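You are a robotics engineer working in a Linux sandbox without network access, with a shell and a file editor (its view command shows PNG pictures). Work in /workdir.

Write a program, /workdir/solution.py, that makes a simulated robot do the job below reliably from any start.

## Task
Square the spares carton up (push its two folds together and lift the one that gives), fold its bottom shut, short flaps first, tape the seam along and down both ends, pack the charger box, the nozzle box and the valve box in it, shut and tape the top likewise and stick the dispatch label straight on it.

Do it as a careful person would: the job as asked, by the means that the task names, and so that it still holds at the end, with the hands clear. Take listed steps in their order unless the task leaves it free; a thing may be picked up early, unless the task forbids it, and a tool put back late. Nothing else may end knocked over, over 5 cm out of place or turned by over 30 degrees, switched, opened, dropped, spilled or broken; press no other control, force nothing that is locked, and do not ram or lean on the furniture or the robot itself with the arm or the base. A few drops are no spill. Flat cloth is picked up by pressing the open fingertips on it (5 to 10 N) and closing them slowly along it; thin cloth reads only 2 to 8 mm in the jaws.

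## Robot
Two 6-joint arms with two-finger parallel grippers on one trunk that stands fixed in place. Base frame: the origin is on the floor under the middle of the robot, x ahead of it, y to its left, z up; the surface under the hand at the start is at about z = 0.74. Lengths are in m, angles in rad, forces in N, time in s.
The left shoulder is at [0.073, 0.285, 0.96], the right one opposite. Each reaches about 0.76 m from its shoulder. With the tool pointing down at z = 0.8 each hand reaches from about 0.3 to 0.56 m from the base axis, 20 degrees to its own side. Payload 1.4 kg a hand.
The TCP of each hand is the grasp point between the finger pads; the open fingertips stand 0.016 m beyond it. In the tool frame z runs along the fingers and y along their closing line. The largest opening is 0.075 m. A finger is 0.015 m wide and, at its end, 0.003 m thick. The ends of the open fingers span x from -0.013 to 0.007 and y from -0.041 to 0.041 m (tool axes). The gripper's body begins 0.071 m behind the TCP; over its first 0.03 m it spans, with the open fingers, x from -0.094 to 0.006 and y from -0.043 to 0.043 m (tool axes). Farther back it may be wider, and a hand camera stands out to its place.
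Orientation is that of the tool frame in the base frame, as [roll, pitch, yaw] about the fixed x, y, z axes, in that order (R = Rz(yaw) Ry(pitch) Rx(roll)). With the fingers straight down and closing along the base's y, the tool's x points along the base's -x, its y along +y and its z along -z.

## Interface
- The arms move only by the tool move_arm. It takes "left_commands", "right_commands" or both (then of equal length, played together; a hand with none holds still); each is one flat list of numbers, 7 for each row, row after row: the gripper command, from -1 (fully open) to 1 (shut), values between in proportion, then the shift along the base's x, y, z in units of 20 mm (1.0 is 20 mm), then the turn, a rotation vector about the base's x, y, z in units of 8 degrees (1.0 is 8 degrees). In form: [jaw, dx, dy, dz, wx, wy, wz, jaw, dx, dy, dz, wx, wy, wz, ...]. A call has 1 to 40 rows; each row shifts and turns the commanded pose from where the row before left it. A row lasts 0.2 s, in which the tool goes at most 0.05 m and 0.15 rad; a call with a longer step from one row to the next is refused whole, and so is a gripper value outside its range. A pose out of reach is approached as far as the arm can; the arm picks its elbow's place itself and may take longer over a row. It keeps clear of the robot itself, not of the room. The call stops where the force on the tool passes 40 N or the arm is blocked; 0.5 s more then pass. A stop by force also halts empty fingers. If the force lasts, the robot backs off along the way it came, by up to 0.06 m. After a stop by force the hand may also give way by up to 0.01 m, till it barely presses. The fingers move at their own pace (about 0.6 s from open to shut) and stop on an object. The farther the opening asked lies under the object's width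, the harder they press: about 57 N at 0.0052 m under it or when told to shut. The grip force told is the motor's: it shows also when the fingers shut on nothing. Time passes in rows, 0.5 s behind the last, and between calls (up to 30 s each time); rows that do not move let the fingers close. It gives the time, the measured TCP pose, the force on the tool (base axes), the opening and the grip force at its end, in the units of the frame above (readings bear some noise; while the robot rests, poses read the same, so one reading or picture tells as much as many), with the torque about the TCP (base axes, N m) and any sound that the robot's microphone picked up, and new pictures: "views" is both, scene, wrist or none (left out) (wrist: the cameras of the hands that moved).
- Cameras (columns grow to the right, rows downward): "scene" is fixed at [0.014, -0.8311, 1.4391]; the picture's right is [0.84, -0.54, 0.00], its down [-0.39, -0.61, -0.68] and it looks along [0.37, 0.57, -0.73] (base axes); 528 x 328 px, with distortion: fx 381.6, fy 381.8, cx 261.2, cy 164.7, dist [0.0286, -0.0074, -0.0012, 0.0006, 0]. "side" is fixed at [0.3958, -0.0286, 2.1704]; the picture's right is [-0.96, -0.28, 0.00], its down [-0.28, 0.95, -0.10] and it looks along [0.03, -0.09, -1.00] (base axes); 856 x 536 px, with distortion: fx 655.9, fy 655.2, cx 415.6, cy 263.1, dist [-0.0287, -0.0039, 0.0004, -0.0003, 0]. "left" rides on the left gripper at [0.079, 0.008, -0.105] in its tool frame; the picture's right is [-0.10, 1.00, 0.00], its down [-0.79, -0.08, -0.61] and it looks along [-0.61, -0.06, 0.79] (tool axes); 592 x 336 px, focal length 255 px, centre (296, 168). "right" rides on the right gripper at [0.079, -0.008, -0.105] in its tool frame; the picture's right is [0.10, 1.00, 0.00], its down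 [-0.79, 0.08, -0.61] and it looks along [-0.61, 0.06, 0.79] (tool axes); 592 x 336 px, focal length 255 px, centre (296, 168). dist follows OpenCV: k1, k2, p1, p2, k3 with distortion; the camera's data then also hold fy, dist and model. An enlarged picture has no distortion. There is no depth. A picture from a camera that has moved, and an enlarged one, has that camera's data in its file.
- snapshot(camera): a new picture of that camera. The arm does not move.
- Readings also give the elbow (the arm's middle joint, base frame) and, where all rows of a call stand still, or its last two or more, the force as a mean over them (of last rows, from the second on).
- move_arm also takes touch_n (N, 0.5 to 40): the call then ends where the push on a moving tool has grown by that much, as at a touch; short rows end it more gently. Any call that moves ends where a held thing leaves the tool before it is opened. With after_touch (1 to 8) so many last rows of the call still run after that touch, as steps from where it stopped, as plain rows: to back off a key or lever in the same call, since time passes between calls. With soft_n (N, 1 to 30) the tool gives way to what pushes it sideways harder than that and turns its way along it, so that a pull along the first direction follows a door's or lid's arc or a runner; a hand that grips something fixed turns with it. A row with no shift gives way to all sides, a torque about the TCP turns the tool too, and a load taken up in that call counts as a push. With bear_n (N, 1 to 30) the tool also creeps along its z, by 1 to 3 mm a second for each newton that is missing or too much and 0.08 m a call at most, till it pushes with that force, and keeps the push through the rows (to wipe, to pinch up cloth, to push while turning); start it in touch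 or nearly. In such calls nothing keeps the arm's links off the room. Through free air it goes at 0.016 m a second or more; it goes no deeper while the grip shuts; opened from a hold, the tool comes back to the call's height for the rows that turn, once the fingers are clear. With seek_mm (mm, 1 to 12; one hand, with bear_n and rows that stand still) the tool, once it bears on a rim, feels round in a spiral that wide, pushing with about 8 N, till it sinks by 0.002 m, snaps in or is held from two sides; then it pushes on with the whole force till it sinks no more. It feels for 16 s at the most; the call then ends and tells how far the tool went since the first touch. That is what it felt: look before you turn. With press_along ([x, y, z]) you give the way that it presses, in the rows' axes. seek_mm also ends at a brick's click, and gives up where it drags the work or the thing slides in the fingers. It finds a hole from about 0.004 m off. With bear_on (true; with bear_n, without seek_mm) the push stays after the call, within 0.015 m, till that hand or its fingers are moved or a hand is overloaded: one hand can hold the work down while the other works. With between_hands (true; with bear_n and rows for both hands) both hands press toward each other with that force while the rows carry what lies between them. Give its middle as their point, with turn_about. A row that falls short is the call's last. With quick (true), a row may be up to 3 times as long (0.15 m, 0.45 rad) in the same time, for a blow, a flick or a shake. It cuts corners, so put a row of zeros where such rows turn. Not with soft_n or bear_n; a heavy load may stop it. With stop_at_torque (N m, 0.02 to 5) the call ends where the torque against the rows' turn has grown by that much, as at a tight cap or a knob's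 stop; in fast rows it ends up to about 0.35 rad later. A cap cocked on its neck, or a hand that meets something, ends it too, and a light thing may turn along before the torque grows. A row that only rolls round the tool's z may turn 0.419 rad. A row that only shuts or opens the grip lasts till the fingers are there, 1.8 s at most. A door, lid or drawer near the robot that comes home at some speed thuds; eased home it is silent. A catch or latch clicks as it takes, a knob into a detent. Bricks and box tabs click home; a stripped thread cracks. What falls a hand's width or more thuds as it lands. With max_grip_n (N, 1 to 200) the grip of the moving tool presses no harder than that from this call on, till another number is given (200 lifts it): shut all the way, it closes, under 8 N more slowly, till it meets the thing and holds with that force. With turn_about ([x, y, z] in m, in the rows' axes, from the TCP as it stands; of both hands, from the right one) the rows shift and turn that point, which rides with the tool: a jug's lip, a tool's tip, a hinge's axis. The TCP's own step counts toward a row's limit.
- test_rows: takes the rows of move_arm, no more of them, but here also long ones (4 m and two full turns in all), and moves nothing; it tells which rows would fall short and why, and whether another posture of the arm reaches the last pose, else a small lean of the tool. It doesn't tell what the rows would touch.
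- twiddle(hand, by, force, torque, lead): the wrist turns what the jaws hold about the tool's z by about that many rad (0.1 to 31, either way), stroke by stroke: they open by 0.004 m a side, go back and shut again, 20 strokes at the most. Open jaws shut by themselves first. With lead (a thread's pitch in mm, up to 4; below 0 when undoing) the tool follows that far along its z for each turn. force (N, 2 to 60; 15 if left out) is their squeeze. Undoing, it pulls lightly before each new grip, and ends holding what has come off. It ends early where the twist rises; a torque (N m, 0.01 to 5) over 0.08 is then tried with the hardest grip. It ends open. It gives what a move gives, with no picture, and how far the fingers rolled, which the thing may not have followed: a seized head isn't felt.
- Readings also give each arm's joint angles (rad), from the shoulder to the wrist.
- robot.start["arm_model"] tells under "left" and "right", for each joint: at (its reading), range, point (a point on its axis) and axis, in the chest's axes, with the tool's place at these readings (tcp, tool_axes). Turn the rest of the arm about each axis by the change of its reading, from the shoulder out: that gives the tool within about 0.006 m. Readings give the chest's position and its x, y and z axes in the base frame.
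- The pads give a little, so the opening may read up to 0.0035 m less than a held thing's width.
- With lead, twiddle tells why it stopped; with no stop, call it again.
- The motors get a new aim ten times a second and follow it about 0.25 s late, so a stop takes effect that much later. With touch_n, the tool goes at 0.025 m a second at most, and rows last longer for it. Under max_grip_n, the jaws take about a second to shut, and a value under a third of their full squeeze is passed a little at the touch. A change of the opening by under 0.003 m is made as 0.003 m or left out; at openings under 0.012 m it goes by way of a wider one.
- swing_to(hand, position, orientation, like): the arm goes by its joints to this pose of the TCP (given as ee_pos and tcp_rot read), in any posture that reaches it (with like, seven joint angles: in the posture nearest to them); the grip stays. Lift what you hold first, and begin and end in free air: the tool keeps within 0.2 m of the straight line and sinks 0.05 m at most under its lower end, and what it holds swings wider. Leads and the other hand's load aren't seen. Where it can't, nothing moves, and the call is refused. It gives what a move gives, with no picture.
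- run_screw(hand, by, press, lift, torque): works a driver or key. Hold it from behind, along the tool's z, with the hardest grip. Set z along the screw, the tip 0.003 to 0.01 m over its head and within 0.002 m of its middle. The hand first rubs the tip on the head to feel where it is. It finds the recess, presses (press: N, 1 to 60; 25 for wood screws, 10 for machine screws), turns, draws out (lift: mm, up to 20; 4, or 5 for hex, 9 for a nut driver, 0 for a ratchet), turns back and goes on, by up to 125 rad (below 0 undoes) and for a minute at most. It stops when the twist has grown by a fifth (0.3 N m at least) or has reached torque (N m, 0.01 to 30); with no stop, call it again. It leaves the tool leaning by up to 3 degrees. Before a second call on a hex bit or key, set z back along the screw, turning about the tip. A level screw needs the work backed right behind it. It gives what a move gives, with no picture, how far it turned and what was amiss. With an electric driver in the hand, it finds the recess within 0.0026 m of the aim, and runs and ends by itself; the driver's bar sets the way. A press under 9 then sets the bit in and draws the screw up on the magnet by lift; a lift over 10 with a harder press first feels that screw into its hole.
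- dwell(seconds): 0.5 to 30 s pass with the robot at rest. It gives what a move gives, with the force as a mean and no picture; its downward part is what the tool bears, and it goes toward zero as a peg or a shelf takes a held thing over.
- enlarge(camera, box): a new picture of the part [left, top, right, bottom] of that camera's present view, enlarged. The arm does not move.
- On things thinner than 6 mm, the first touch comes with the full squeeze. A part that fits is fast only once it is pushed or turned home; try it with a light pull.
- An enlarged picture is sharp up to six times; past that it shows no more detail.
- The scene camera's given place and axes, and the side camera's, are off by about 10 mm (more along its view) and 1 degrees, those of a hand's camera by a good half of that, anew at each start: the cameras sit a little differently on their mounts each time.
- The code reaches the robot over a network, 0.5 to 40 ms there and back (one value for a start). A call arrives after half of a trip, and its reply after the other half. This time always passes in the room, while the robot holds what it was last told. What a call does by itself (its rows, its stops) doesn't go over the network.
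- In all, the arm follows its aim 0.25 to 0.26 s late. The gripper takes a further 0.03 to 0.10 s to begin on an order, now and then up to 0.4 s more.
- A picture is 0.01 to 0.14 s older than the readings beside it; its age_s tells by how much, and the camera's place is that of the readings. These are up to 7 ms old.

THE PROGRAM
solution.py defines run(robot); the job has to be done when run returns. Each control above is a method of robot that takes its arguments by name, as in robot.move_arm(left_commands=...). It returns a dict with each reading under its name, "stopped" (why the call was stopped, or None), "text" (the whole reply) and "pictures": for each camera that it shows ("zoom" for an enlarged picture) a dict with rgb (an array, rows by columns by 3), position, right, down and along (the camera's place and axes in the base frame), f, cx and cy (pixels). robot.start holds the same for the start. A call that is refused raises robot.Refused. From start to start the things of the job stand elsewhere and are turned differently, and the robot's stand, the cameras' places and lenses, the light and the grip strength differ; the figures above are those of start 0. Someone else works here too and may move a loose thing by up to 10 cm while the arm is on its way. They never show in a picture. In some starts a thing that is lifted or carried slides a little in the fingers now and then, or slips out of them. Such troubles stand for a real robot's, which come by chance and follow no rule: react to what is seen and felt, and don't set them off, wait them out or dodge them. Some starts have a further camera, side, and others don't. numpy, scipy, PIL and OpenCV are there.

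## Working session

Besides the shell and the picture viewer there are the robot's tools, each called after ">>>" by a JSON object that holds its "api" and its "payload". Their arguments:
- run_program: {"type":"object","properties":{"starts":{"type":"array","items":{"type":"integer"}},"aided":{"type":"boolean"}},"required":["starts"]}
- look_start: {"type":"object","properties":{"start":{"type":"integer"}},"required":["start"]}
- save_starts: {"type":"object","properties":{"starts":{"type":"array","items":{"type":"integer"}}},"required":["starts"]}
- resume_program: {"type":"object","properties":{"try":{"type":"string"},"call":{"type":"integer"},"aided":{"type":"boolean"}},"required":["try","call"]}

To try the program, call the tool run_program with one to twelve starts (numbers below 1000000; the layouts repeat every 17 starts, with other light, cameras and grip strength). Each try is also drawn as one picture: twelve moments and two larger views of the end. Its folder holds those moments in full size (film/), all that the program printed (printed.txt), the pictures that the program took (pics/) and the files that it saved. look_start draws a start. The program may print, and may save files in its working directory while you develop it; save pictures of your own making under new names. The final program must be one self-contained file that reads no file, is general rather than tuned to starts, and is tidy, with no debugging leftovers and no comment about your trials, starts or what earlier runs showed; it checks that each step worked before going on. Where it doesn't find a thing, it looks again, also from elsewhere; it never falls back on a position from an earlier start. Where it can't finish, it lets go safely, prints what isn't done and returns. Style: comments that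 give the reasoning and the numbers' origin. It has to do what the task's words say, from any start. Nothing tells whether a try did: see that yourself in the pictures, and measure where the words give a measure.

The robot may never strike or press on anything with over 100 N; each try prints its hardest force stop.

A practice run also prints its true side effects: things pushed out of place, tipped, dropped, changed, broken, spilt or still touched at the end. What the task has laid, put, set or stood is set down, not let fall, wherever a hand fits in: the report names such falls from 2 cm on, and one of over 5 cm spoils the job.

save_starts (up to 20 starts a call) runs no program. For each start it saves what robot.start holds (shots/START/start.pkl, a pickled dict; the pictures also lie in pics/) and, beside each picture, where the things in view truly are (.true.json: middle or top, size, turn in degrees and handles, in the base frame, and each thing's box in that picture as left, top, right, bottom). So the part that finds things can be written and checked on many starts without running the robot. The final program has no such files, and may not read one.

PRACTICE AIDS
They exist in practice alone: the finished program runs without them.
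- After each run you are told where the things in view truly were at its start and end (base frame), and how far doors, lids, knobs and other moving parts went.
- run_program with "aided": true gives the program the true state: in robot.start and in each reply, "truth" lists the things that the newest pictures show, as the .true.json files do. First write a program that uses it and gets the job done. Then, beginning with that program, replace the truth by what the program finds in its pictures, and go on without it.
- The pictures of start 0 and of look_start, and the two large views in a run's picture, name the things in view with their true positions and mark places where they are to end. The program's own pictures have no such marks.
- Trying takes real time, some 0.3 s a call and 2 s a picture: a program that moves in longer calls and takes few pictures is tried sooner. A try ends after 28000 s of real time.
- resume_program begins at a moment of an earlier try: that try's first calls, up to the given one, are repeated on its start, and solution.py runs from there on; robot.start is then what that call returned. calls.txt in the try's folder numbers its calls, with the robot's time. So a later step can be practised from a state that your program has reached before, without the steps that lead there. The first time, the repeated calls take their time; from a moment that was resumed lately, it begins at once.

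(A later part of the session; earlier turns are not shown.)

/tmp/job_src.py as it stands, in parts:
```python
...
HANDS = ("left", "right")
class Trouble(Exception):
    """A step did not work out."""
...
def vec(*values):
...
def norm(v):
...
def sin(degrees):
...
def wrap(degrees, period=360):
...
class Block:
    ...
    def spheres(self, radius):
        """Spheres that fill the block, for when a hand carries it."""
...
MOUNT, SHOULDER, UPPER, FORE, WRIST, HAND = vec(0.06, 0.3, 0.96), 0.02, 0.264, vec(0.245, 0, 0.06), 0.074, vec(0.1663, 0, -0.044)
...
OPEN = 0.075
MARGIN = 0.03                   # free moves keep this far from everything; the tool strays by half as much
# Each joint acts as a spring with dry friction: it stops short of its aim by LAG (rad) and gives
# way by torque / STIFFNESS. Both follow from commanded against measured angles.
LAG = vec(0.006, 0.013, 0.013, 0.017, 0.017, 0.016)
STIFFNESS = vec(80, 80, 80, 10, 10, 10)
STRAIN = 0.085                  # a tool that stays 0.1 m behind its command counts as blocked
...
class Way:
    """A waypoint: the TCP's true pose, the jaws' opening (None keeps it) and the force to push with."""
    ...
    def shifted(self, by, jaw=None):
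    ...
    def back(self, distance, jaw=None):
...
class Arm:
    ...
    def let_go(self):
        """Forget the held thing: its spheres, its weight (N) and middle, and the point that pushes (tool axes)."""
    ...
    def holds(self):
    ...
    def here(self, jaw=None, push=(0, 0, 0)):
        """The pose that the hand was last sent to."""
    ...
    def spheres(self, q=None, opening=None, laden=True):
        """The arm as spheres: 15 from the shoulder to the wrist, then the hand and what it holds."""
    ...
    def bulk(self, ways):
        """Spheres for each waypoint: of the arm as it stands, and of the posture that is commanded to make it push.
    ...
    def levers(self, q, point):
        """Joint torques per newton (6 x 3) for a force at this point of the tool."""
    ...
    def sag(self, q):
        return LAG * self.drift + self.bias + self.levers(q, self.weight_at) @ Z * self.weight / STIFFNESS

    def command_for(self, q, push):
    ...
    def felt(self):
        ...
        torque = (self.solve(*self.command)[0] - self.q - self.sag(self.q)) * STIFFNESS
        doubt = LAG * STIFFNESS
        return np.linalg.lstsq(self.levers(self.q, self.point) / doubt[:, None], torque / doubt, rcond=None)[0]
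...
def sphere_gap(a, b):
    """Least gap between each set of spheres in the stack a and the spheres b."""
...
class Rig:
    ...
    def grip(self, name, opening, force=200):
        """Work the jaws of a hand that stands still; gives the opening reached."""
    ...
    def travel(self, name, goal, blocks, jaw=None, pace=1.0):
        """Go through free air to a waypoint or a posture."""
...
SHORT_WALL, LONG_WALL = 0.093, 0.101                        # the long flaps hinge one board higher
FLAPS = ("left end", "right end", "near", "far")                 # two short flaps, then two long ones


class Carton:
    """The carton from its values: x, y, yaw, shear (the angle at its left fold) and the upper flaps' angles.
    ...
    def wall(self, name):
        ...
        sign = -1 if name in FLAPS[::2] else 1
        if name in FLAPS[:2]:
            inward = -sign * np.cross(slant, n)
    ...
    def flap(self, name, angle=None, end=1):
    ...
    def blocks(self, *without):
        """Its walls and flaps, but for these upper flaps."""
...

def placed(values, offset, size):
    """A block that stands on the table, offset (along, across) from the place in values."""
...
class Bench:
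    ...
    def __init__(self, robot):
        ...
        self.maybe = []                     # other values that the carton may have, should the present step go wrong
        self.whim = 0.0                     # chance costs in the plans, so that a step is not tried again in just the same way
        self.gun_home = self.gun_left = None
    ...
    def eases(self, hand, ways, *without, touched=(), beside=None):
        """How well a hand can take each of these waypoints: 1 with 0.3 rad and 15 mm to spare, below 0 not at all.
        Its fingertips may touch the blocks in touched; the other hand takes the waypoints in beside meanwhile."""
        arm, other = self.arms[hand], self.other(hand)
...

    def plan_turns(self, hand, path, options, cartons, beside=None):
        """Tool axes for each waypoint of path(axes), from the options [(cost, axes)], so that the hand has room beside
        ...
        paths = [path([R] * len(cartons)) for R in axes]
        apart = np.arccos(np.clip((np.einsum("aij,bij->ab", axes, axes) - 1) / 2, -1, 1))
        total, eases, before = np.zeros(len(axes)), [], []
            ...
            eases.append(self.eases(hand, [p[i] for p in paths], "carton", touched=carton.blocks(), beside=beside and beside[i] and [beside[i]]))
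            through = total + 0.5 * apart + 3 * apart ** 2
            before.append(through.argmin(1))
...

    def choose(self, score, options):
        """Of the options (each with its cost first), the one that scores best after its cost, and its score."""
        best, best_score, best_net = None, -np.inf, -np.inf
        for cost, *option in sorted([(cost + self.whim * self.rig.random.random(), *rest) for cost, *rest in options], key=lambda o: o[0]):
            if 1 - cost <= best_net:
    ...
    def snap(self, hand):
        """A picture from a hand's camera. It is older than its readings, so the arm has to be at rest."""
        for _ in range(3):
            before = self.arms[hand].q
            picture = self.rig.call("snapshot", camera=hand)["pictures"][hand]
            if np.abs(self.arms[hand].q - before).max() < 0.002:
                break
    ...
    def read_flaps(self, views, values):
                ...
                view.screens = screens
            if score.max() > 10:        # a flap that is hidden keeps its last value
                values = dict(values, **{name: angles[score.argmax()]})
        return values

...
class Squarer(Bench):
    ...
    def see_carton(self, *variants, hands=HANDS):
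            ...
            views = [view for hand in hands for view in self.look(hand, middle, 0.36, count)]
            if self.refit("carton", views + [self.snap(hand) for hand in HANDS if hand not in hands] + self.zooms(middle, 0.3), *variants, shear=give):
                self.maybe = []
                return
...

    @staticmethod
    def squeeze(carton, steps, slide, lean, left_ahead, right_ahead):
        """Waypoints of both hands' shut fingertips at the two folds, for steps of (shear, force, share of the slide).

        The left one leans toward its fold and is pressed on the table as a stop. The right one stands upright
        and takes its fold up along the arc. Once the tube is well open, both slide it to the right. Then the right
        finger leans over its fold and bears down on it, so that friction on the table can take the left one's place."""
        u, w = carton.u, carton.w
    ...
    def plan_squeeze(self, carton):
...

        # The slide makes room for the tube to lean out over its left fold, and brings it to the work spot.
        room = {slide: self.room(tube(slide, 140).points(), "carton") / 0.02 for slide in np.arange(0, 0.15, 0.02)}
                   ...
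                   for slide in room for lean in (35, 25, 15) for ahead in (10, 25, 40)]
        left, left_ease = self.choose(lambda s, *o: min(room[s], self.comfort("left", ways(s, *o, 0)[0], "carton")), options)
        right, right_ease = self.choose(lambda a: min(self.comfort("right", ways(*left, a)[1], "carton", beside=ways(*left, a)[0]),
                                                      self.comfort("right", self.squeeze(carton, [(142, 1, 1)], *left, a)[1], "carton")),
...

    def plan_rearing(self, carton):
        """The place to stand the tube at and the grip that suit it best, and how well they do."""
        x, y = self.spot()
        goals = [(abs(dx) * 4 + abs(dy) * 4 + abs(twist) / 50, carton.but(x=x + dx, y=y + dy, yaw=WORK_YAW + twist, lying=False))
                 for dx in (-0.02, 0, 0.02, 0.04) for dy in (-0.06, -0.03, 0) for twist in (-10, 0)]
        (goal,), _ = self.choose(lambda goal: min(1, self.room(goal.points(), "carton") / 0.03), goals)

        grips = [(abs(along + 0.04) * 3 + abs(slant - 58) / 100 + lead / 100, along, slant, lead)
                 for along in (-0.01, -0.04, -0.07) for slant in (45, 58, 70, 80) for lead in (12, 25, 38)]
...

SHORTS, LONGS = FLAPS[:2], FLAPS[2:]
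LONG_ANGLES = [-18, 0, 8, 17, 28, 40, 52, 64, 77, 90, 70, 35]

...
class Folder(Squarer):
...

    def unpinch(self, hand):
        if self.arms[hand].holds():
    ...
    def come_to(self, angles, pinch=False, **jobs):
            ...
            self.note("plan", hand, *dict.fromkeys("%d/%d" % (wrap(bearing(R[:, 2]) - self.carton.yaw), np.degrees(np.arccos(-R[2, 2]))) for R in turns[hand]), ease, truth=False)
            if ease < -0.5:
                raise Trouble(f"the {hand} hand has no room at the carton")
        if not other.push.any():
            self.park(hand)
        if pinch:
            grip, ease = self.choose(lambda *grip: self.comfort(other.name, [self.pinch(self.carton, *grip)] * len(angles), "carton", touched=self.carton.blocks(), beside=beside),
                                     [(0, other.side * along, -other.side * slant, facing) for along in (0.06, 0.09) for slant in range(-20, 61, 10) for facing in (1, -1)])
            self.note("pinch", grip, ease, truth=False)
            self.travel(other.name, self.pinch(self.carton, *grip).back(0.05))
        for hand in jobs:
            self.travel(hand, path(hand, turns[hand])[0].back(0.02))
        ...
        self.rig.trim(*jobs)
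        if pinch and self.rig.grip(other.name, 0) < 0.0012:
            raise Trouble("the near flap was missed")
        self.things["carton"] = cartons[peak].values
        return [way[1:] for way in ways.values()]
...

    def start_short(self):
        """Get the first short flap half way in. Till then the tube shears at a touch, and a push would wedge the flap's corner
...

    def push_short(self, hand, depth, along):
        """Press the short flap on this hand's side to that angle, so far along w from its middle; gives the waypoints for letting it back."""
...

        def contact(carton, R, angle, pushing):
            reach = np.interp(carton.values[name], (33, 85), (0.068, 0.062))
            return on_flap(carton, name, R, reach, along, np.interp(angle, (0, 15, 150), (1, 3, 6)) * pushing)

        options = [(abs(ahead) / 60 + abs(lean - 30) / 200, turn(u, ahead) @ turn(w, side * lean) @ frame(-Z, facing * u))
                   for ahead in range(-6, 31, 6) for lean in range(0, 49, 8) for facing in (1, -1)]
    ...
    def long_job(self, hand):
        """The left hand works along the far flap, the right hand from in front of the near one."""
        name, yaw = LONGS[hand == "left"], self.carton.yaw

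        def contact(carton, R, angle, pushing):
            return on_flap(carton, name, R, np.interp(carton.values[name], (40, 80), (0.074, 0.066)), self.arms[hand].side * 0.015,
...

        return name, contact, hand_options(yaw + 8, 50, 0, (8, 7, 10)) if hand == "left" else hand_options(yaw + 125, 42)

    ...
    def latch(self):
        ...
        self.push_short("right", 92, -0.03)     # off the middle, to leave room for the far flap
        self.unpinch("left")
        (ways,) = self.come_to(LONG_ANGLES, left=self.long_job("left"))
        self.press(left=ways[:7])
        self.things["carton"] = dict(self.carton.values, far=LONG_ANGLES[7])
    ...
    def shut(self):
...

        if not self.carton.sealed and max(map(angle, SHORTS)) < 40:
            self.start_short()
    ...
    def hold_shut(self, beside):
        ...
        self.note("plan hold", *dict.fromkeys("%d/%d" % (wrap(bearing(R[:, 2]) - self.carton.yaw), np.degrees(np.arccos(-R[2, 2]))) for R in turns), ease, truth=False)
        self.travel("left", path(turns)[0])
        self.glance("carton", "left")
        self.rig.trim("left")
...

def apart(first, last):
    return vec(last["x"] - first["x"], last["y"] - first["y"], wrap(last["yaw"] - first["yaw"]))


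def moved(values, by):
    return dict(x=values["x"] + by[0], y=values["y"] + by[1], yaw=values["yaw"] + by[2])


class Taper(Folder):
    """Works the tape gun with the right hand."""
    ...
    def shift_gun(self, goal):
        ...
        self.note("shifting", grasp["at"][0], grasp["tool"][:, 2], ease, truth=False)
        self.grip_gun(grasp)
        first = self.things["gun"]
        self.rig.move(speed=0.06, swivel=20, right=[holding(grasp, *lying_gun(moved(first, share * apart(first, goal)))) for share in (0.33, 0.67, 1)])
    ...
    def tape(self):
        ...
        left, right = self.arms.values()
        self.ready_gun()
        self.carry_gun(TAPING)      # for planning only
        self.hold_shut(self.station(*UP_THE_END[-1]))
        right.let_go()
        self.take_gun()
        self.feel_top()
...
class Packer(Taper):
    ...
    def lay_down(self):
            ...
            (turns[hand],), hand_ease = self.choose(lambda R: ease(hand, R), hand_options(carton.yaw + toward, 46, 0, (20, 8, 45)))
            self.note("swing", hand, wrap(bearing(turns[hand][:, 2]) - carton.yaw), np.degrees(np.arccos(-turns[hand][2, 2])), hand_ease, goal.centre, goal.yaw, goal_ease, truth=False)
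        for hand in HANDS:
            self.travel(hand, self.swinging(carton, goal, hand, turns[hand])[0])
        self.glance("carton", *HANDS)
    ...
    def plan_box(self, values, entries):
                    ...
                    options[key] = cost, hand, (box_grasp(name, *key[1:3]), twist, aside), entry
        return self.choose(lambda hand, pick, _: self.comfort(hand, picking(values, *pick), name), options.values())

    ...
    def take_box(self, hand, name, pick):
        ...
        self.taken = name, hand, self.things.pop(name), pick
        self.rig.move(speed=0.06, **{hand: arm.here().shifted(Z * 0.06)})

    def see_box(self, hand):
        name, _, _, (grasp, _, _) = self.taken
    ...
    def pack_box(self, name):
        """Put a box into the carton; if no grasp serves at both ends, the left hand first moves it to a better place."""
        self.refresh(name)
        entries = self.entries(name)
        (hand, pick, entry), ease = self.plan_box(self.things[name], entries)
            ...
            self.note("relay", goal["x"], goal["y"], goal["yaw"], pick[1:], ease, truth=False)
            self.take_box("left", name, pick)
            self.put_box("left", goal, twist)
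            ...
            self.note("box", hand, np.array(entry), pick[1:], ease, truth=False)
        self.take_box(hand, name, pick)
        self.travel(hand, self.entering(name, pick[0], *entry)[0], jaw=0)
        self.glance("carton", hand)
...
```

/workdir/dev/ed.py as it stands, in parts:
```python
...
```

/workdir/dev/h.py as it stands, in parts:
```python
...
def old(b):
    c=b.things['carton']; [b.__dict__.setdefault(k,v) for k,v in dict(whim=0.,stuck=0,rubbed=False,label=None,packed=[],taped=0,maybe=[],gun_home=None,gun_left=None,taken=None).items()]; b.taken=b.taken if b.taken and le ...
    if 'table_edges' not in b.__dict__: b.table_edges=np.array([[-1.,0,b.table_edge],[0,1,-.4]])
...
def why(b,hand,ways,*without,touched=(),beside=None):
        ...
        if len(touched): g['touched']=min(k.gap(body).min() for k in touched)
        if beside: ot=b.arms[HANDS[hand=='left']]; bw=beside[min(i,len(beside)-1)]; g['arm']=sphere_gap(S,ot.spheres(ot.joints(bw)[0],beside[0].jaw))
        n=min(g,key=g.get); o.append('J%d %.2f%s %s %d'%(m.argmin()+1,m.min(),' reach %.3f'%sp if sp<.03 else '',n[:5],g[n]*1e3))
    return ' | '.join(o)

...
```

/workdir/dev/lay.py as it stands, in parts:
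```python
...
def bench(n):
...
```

```bash
cd /workdir/dev && cat > e1.py <<'E'
from ed import *
sub('b','''# Each joint acts as a spring with dry friction: it stops short of its aim by LAG (rad) and gives
# way by torque / STIFFNESS. Both follow from commanded against measured angles.
LAG = vec(0.006, 0.013, 0.013, 0.017, 0.017, 0.016)
''','''# Each joint acts as a spring with dry friction: it gives way by torque / STIFFNESS, and stops short of its aim by LAG (rad)
# and by GEAR_LOSS of the weight that it bears. All follow from commanded against measured angles.
LAG, GEAR_LOSS = vec(0.006, 0.007, 0.008, 0.014, 0.012, 0.013), 0.16
''','''        return LAG * self.drift + self.bias + self.levers(q, self.weight_at) @ Z * self.weight / STIFFNESS
''','''        """How far the joints stay behind their command in free air. The motors know the arm's own weight (as if 13 N
        at the elbow and 12 N at the wrist), but not what the hand holds."""
        cargo = self.levers(q, self.weight_at) @ Z * self.weight
        own = self.levers(q, vec(-0.04, 0, -0.145)) @ Z * 12 - np.eye(6)[1] * 13 * UPPER * np.sin(q[1])
        return (LAG + GEAR_LOSS * np.abs(own + cargo) / STIFFNESS) * self.drift + self.bias + cargo / STIFFNESS
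''','doubt = LAG * STIFFNESS','doubt = LAG * STIFFNESS * vec(1, 2, 2, 1, 1, 1)')
sub('e','''        Its fingertips may touch the blocks in touched; the other hand takes the waypoints in beside meanwhile."""''',
'''        Its fingertips may touch the blocks in touched; the other hand takes the waypoints in beside meanwhile, or else is parked."""''',
'''        if beside:
            gap = np.minimum(gap, sphere_gap(arm.bulk(ways), other.bulk(beside)) - 0.015)       # both arms stray
''','''        apart = sphere_gap(arm.bulk(ways), other.bulk(beside)) if beside else sphere_gap(arm.spheres(q, ways[0].jaw), other.spheres(PARKED, OPEN, False))
        gap = np.minimum(gap, apart - 0.015)        # both arms stray
''','''            if score.max() > 10:        # a flap that is hidden keeps its last value
                values = dict(values, **{name: angles[score.argmax()]})
''','''            self.hidden[name] = score.max() < 5     # an edge in plain view scores 15 to 50
            if not self.hidden[name]:
                values = dict(values, **{name: angles[score.argmax()]})
''','''        self.whim = 0.0 ''','''        self.hidden = {}                    # which flaps did not show at the last look, and so kept their values
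        self.whim = 0.0 ''',
'''    def plan_turns(''','''    @staticmethod
    def require(ease, what):
        """The arms are modelled about 10 mm too fat, so a plan is only refused beyond that."""
        if ease < -0.7:
            raise Trouble("there is no room to " + what)

    def plan_turns(''')
sub('f','''            if self.refit("carton", views + [self.snap(hand) for hand in HANDS if hand not in hands] + self.zooms(middle, 0.3), *variants, shear=give):
''','''            views += [self.snap(hand) for hand in HANDS if hand not in hands] + self.zooms(middle, 0.3)
            if self.refit("carton", views, *variants, shear=give) and (count > 1 or self.carton.lying or not any(map(self.hidden.get, LONGS))):
''','''        # The slide makes room for the tube''','''        def fits(hand, *plan, **others):
            # The robot keeps 15 mm between its body and the posture that is commanded, which for a hard push lies far off.
            index = HANDS.index(hand)
            pushing = self.arms[hand].bulk(self.squeeze(carton, [(15, 30, 0)], *plan)[index])[:, 3:]
            return min(self.comfort(hand, ways(*plan)[index], "carton", **others), BODY[1].gap(pushing[:, 12:]).min() / 0.015 - 1)

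        # The slide makes room for the tube''','''min(room[s], self.comfort("left", ways(s, *o, 0)[0], "carton")), options)''','''min(room[s], fits("left", s, *o, 0)), options)''',
'''min(self.comfort("right", ways(*left, a)[1], "carton", beside=ways(*left, a)[0]),''','''min(fits("right", *left, a, beside=ways(*left, a)[0]),''',
'''    def plan_rearing(self, carton):
        """The place to stand the tube at and the grip that suit it best, and how well they do."""
        x, y = self.spot()
        goals = [(abs(dx) * 4 + abs(dy) * 4 + abs(twist) / 50, carton.but(x=x + dx, y=y + dy, yaw=WORK_YAW + twist, lying=False))
                 for dx in (-0.02, 0, 0.02, 0.04) for dy in (-0.06, -0.03, 0) for twist in (-10, 0)]
        (goal,), _ = self.choose(lambda goal: min(1, self.room(goal.points(), "carton") / 0.03), goals)

        grips''','''    def standing(self, carton):
        """The carton as it should stand: at the work spot, as nearly as the other things allow."""
        x, y = self.spot()
        goals = [(abs(dx) * 4 + abs(dy) * 4 + abs(twist) / 50, carton.but(x=x + dx, y=y + dy, yaw=WORK_YAW + twist, lying=False))
                 for dx in (-0.02, 0, 0.02, 0.04) for dy in (-0.06, -0.03, 0) for twist in (-10, 0)]
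        return self.choose(lambda goal: min(1, self.room(goal.points(), "carton") / 0.03), goals, steady=True)[0][0]

    def plan_rearing(self, carton):
        """The place to stand the tube at and the grip that suit it best, and how well they do."""
        goal = self.standing(carton)
        grips''')
sub('f','''pushing = self.arms[hand].bulk(self.squeeze(carton, [(15, 30, 0)], *plan)[index])[:, 3:]''','''pushing = self.arms[hand].bulk(self.squeeze(carton, [(15, 30, 0)], *plan)[index])''','''BODY[1].gap(pushing[:, 12:]).min()''','''BODY[1].gap(pushing[pushing[..., 3] < 0.04]).min()''')
sub('e','''    def choose(self, score, options):''','''    def choose(self, score, options, steady=False):''','''        for cost, *option in sorted([(cost + self.whim * self.rig.random.random(), *rest) for cost, *rest in options], key=lambda o: o[0]):''',
'''        whims = self.rig.random.random(len(options)) * (0 if steady else self.whim)
        for cost, *option in sorted([(cost + whim, *rest) for whim, (cost, *rest) in zip(whims, options)], key=lambda o: o[0]):''')
sub('d','''FLAPS = ("left end", "right end", "near", "far")                 # two short flaps, then two long ones
''','''SHORTS, LONGS = ("left end", "right end"), ("near", "far")
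FLAPS = SHORTS + LONGS
''','name in FLAPS[:2]','name in SHORTS','''def placed(values''','''def apart(first, last):
    return vec(last["x"] - first["x"], last["y"] - first["y"], wrap(last["yaw"] - first["yaw"]))


def moved(values, by):
    return dict(x=values["x"] + by[0], y=values["y"] + by[1], yaw=values["yaw"] + by[2])


def placed(values''')
cut('h','def apart(first','class Taper','')
sub('h','''        self.ready_gun()
        self.carry_gun(TAPING)      # for planning only
        self.hold_shut(self.station(*UP_THE_END[-1]))
        right.let_go()
''','''        self.straighten()
        self.ready_gun()
        try:
            self.carry_gun(TAPING)      # for planning only
            self.hold_shut(self.station(*UP_THE_END[-1]))
        finally:
            right.let_go()
''','''        self.grip_gun(grasp)
        first =''','''        self.require(ease, "shift the gun")
        self.grip_gun(grasp)
        first =''')
sub('e','''        apart = sphere_gap(arm.bulk''','''        between = sphere_gap(arm.bulk''','gap, apart - 0.015)','gap, between - 0.015)',
'''        apart = np.arccos(''','''        turns = np.arccos(''','0.5 * apart + 3 * apart ** 2','0.5 * turns + 3 * turns ** 2')
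sub('g','SHORTS, LONGS = FLAPS[:2], FLAPS[2:]\n','',
'''            if ease < -0.5:
                raise Trouble(f"the {hand} hand has no room at the carton")
''','''            self.require(ease, "push a flap")
''','''            self.note("pinch", grip, ease, truth=False)
''','''            self.note("pinch", grip, ease, truth=False)
            self.require(ease, "hold the carton")
''','''        if pinch and self.rig.grip(other.name, 0) < 0.0012:
            raise Trouble("the near flap was missed")
''','''        if pinch:
            self.nip(other.name)
''','''    def unpinch(self, hand):''','''    def nip(self, hand):
        if self.rig.grip(hand, 0) < 0.0012:
            raise Trouble("a flap was missed")

    def unpinch(self, hand):''',
'''        self.travel("left", path(turns)[0])
''','''        self.require(ease, "hold the flaps shut")
        self.travel("left", path(turns)[0])
''')
cut('g','    def start_short(self):','    def push_short','''    def take_flap(self, hand, name, stages, options):
        """Pinch a flap, with that of the options (cost, stage, grip) which has most room in the cartons that stages(stage) gives.
        Gives the hand's waypoints for these cartons, and the last of them; nothing if there is no room."""
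        def ways(stage, grip):
            return [(carton, self.pinch(carton, *grip, name, carton.values[name])) for carton in stages(stage)]

        def score(*option):
            (first, around), *rest = ways(*option)
            return min(self.comfort(hand, path, "carton", touched=carton.blocks(name), beside=beside)
                       for carton, path in [(first, [around.back(0.06), around])] + [(carton, [way.shifted(0, 0)]) for carton, way in rest])

        other = self.other(hand)
        beside = [other.here(0, other.push)] if other.push.any() else None
        option, ease = self.choose(score, options)
        self.note("take flap", name, option[0] if np.isscalar(option[0]) else "", option[1], ease, truth=False)
        if ease < -0.3:
            return [], None
        if not beside:
            self.park(other.name)
        self.travel(hand, ways(*option)[0][1].back(0.06))
        self.glance("carton", hand)
        cartons, (around, *path) = zip(*ways(*option))
        self.rig.move(speed=0.06, **{hand: around})
        self.nip(hand)
        self.things["carton"] = cartons[-1].values
        return [way.shifted(0, 0) for way in path]

    def straighten(self):
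        """If the standing carton has got away from the work spot, take it by a long flap and slide it back."""
        def stages(share):
            first = self.carton.values
            return [self.carton.but(**moved(first, part * share * apart(first, goal))) for part in (0, 0.33, 0.67, 1)]

        goal = self.standing(self.carton).values
        for hand, name in product(HANDS, LONGS):
            off = apart(self.carton.values, goal)
            if norm(off[:2]) < 0.045 and abs(off[2]) < 11:
                return
            side = self.arms[hand].side
            options = [(2 - 2 * share + abs(along), share, (side * along, -side * slant, facing))
                       for share in (1, 0.6) for along in (0, 0.05, 0.09) for slant in range(-20, 81, 20) for facing in (1, -1)]
            path = self.take_flap(hand, name, stages, options)
            if path:
                self.rig.move(speed=0.04, swivel=15, wait=0.4, **{hand: path})
                self.unpinch(hand)
                self.see_carton(hands=[])

    def bend(self, name, depths):
        """Bend a flap in between the fingers, to the first of these depths for which there is room, and let it come back.
        Unlike a push, this puts no sideways force on the light carton; 2.5 N downward keep it from tipping."""
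        def stages(depth):
            return [self.carton] + [self.carton.but(**{name: share * depth}) for share in (0.33, 0.67, 1, 0.75, 0.5)]

        hand = HANDS[name in SHORTS]
        places = product((-0.06, -0.09, -0.104), range(40, 91, 10)) if name in LONGS else product((-0.03, 0, 0.03), range(-10, 51, 10))
        path = self.take_flap(hand, name, stages, [((depths[0] - depth) / 40, depth, (*place, facing)) for place in places for depth in depths for facing in (1, -1)])
        if path:
            for part in (path[:3], path[3:]):
                self.rig.move(speed=0.05, swivel=22, wait=0.6, **{hand: [Way(way.p, way.R, 0, -2.5 * Z) for way in part]})
                self.note(" bent")
            self.unpinch(hand)
            self.see_carton(hands=[])

    def start_short(self):
        """Get the first short flap half way in. Till then the tube shears at a touch, and a push would wedge the flap's corner
        against a long flap. So it is first bent between the fingers, then pushed close to the held wall, where the push has no lever."""
        self.bend("right end", (60, 50))
        self.let_back({"right end": 50}, right=self.push_short("right", 95, -0.06))

''')
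sub('g','''        Gives the hand's waypoints for these cartons, and the last of them; nothing if there is no room."""''','''        Gives the hand's waypoints for these cartons, or none if there is no room."""''','return [], None','return []')
cut('g','        def contact(carton, R, angle, pushing):\n            return on_flap(carton, name, R, np.interp(carton.values[name], (40, 80)','        return name, contact, hand_options','''        def contact(carton, R, angle, pushing):
            return on_flap(carton, name, R, 0.062 if hand == "left" else 0.066, self.arms[hand].side * 0.015,
                           np.interp(angle, (0, yields, 77, 90), (1, 3, 4, 7)) * pushing)

''')
sub('g','''        name, yaw = LONGS[hand == "left"], self.carton.yaw
''','''        name, yaw = LONGS[hand == "left"], self.carton.yaw
        yields = np.clip(15 + 1.2 * self.carton.values[name], 15, 75)     # a flap that was bent before is springy as far as that
''','''        self.unpinch("left")
        (ways,)''','''        self.unpinch("left")
        self.bend("far", (60, 50))
        (ways,)''','''        if not self.carton.sealed and max(map(angle, SHORTS)) < 40:''','''        self.straighten()
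        if not self.carton.sealed and max(map(angle, SHORTS)) < 40:''','''        for _ in range(3):
            if min(map(angle, LONGS)) < 45:
                self.fold_longs()
''','''        for name in LONGS[::-1]:
            if angle(name) < 20:
                self.bend(name, (75, 65, 55, 45))
        self.fold_longs()
''')
sub('i','''        self.rig.move(speed=0.06, **{hand: arm.here().shifted(Z * 0.06)})

    def see_box''','''        self.rig.move(speed=0.02, wait=0.6, **{hand: arm.here().shifted(Z * 0.01)})      # it settles in the jaws as it comes free
        self.rig.move(speed=0.06, **{hand: arm.here().shifted(Z * 0.05)})

    def see_box''','''        self.refresh(name)
        entries = self.entries(name)''','''        self.straighten()
        self.refresh(name)
        entries = self.entries(name)''','''            self.take_box("left", name, pick)''','''            self.require(ease, "move the " + name)
            self.take_box("left", name, pick)''','''        self.take_box(hand, name, pick)
        self.travel''','''        self.require(ease, "pack the " + name)
        self.take_box(hand, name, pick)
        self.travel''','''goal.centre, goal.yaw, goal_ease, truth=False)
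''','''goal.centre, goal.yaw, goal_ease, truth=False)
            self.require(hand_ease, "turn the carton over")
''','options.values())','list(options.values()))')
sub('dev/h.py','dict(whim=0.,','dict(hidden={},whim=0.,')
E
python e1.py && (python full.py 0 8 7 -v > /tmp/o1.txt 2>&1 & python full.py 3 6 12 > /tmp/o2.txt 2>&1; wait); grep -h "==\|take flap\|trouble\|plan \[" /tmp/o1.txt | cut -c1-150; cat /tmp/o2.txt | cut -c1-150
```

```text
== 0 [] sim 1041 cpu 80
    plan [ 0.12 15.   10.   10.  ] 0.911
    plan [-0.07 80.   38.  ] 1.0 [ 0.417 -0.23   0.877]
    take flap right end 50 (-0.03, 30, -1) 0.64
    take flap far 75 (-0.104, 70, -1) 1.0
    take flap near 75 (-0.104, 80, -1) 0.903
    plan [-0.04 58.   38.  ] 1.0 [ 0.417 -0.23   0.792]
    take flap far 60 (-0.104, 70, -1) 1.0 r miss[0 0 0] felt[ 0  0 -5]
    take flap near 75 (-0.104, 80, -1) 0.45
== 8 [] sim 1047 cpu 103
    plan [ 0.04 25.   10.   25.  ] 0.837
    plan [-0.07 58.   38.  ] 1.0 [ 0.366 -0.2    0.877]
    take flap right end 50 (-0.03, 20, -1) 0.798
    take flap far 75 (-0.104, 70, -1) 1.0
    take flap near 75 (-0.104, 80, -1) 0.591
    plan [-0.04 58.   38.  ] 0.936 [ 0.366 -0.2    0.792]
    take flap far 50 (-0.09, 70, -1) 1.0 r miss[0 0 0] felt[ 0  0 -5]
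    take flap near 45 (-0.09, 40, -1) 1.0
== 7 STOPPED sim 530 cpu 88
    plan [ 0.04 25.   10.   -5.  ] 0.447
    plan [-0.07 58.   38.  ] 0.98 [ 0.385 -0.2    0.877]
    take flap right end 50 (-0.03, 20, -1) 0.772
    take flap far 75 (-0.104, 70, -1) 1.0
    take flap near 75 (-0.104, 80, -1) 0.884
    plan [-0.04 58.   38.  ] 1.0 [ 0.385 -0.2    0.792]
    trouble: there is no room to move the charger box ['work:2726', 'attempt:2710', 'pack_box:2407', 'require:1088']
== 3 [] sim 1075 cpu 56
    plan right 90/11 90/6 62/0 0.267
    plan left 0/32 0/24 0.27
    bent right 3 J4 ['let_back', 'unpinch']
    bent right 6 J4 ['let_back', 'unpinch']
    box charger box right [0.03 8.   1.   4.   0.  ] (0, -12) -6.796
    relay 0.57 -0.065 -40 (180, 0) 0.6
    box valve box right [ 0.06 40.    1.    4.    0.  ] (180, -12) -6.375
    relay 0.395 0.005 -10 (0, 12) 0.938
== 6 [] sim 1076 cpu 84
    bring [ 0.42  -0.32   0.747] -85 0.77
    shove True [  0.42  -0.32 -85.  ]
    bent right 5 J4 ['let_back', 'unpinch']
    box nozzle box right [ 0.03  8.    1.   16.    0.  ] (0, 0) -0.674
    relay 0.395 0.04 -10 (180, 12) 0.022
== 12 [] sim 1060 cpu 73
    bring [ 0.42  -0.28   0.747] -85 0.8
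    shove True [  0.42  -0.28 -85.  ]
    bent right 5 J4 ['let_back', 'unpinch']
    box nozzle box right [ 0.06 40.    1.   16.    8.  ] (180, 12) -6.525
    relay 0.36 0.04 -10 (180, 0) 1
```

```bash
cd /workdir/dev && python - <<'E'
from ed import *
sub('g','((depths[0] - depth) / 40, depth, (*place, facing))','(cost, depth, (*place, facing))','for place in places for depth in depths for facing in (1, -1)])','for place in places\n                                                   for cost, depth in zip(np.linspace(0, 0.75, len(depths)), depths) for facing in (1, -1)])')
E
grep -A3 "DONE stand_up 1" /tmp/o1.txt | tail -4 | cut -c1-160; cat > t1.py <<'E'
from lay import *
for n in range(17):
    b,d=bench(n); x,y=b.spot(); b.things['carton']=Carton(dict(flat_carton(x,y,-62),shear=90,lying=False,sealed=True)).values; b.things['carton']=b.standing(b.carton).values
    o=''
    for name in BOXES:
        picks=[(sl,tw,asd) for sl,tw,asd in product(range(-24,61,12),(0,180),(-12,0,12))]
        e=[b.comfort('left',picking(b.things[name],box_grasp(name,sl,1),tw,asd),name) for sl,tw,asd in picks]; i=np.argmax(e)
        if e[i]<.5:
            v=b.things[name]; print(n,name,np.round([v['x'],v['y'],v['yaw']],2),picks[i],round(e[i],2),why(b,'left',picking(v,box_grasp(name,picks[i][0],1),*picks[i][1:]),name))
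E
python t1.py
```

```text
    DONE stand_up 1
    box charger box left [ 0.045 48.     1.     4.    -8.   ] (0, -12) -0.766
    relay 0.255 -0.03 -70 (0, -12) -0.993
    trouble: there is no room to move the charger box ['work:2726', 'attempt:2710', 'pack_box:2407', 'require:1088']
6 nozzle box [ 0.48 -0.01 44.  ] (12, 180, 12) 0.02 J6 0.29 feede 15 | J6 0.31 feede 3 | J6 0.32 feede 0
7 charger box [  0.2    0.17 -97.  ] (-24, 180, 12) -0.45 J3 0.52 body -1 | J3 0.44 body -6 | J3 0.40 body -3
16 charger box [  0.68   0.21 179.  ] (48, 180, -12) 0.5 J5 1.20 feede 24 | J2 1.07 feede 13 | J2 0.96 feede 7
```

```bash
cd /workdir/dev && cat > t1.py <<'E'
from lay import *
for n,name in ((7,'charger box'),(6,'nozzle box'),(16,'charger box')):
    b,d=bench(n); x,y=b.spot(); b.things['carton']=Carton(dict(flat_carton(x,y,-62),shear=90,lying=False,sealed=True)).values; b.things['carton']=b.standing(b.carton).values
    v=b.things[name]; print(n,np.round([v['x'],v['y'],v['yaw']],3))
    for skews,asides,alongs in (((0,),(-12,0,12),(0,)),((0,),(-12,0,12),(-.025,0,.025)),((-15,0,15),(0,),(-.025,0,.025)),((-15,0,15),(-12,0,12),(-.025,0,.025)),((0,),(-20,20),(0,))):
        def W(sl,tw,sk,asd,al):
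            g=box_grasp(name,sl,1); g['at']=g['at']+X*al; return picking(v,g,tw+sk,asd)
        picks=list(product(range(-48,61,12),(0,180),skews,asides,alongs))
        e=[b.comfort('left',W(*p),name) for p in picks]; i=np.argmax(e)
        print('  ',picks[i],round(e[i],2),why(b,'left',W(*picks[i]),name))
E
python t1.py
```

```text
7 [  0.205   0.171 -97.   ]
   (-36, 180, 0, 12, 0) -0.33 J3 0.51 body -2 | J3 0.45 body -4 | J3 0.41 body -4
   (-36, 180, 0, 12, 0.025) -0.12 J3 0.56 body 0 | J3 0.49 body -1 | J3 0.45 body -1
   (-36, 180, -15, 0, 0.025) 0.46 J3 0.61 body 10 | J3 0.54 body 6 | J3 0.50 body 10
   (-36, 180, -15, 12, 0.025) 0.94 J4 0.60 body 18 | J3 0.68 body 18 | J3 0.63 table 14
   (-36, 180, 0, 20, 0) 0.13 J3 0.62 body 5 | J3 0.55 body 3 | J3 0.51 body 1
6 [ 0.484 -0.009 44.   ]
   (12, 180, 0, 12, 0) 0.02 J6 0.29 feede 15 | J6 0.31 feede 3 | J6 0.32 feede 0
   (24, 180, 0, 12, 0.025) 0.07 J6 0.23 carto 19 | J6 0.26 carto 10 | J6 0.28 carto 1
   (24, 180, 15, 0, 0.025) -0.41 J4 0.08 reach 0.001 feede 7 | J4 0.29 reach 0.009 feede -4 | J4 0.36 reach 0.012 feede -6
   (24, 180, 0, 12, 0.025) 0.07 J6 0.23 carto 19 | J6 0.26 carto 10 | J6 0.28 carto 1
   (12, 180, 0, 20, 0) 0.15 J6 0.29 carto 11 | J6 0.30 carto 5 | J6 0.32 carto 2
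16 [  0.685   0.214 179.   ]
   (48, 180, 0, -12, 0) 0.5 J5 1.20 feede 24 | J2 1.07 feede 13 | J2 0.96 feede 7
   (48, 180, 0, -12, -0.025) 0.76 J5 1.21 feede 27 | J2 1.16 feede 17 | J2 1.06 feede 11
   (36, 180, -15, 0, -0.025) 0.73 J4 1.09 feede 32 | J2 1.02 feede 20 | J2 0.91 feede 10
   (36, 180, -15, -12, -0.025) 0.85 J5 0.97 feede 42 | J3 0.96 feede 28 | J3 0.84 reach 0.025 feede 18
   (48, 180, 0, -20, 0) 0.56 J5 1.08 feede 30 | J2 1.06 feede 16 | J2 0.96 feede 8
```

```bash
cd /workdir; wc -l src/*.py
```

```text
   117 src/a_base.py
   451 src/b_arm.py
   265 src/c_vision.py
   177 src/d_things.py
   372 src/e_look.py
   294 src/f_square.py
   285 src/g_flaps.py
   251 src/h_tape.py
   225 src/i_pack.py
   197 src/j_label.py
   117 src/z_job.py
  2751 total
```

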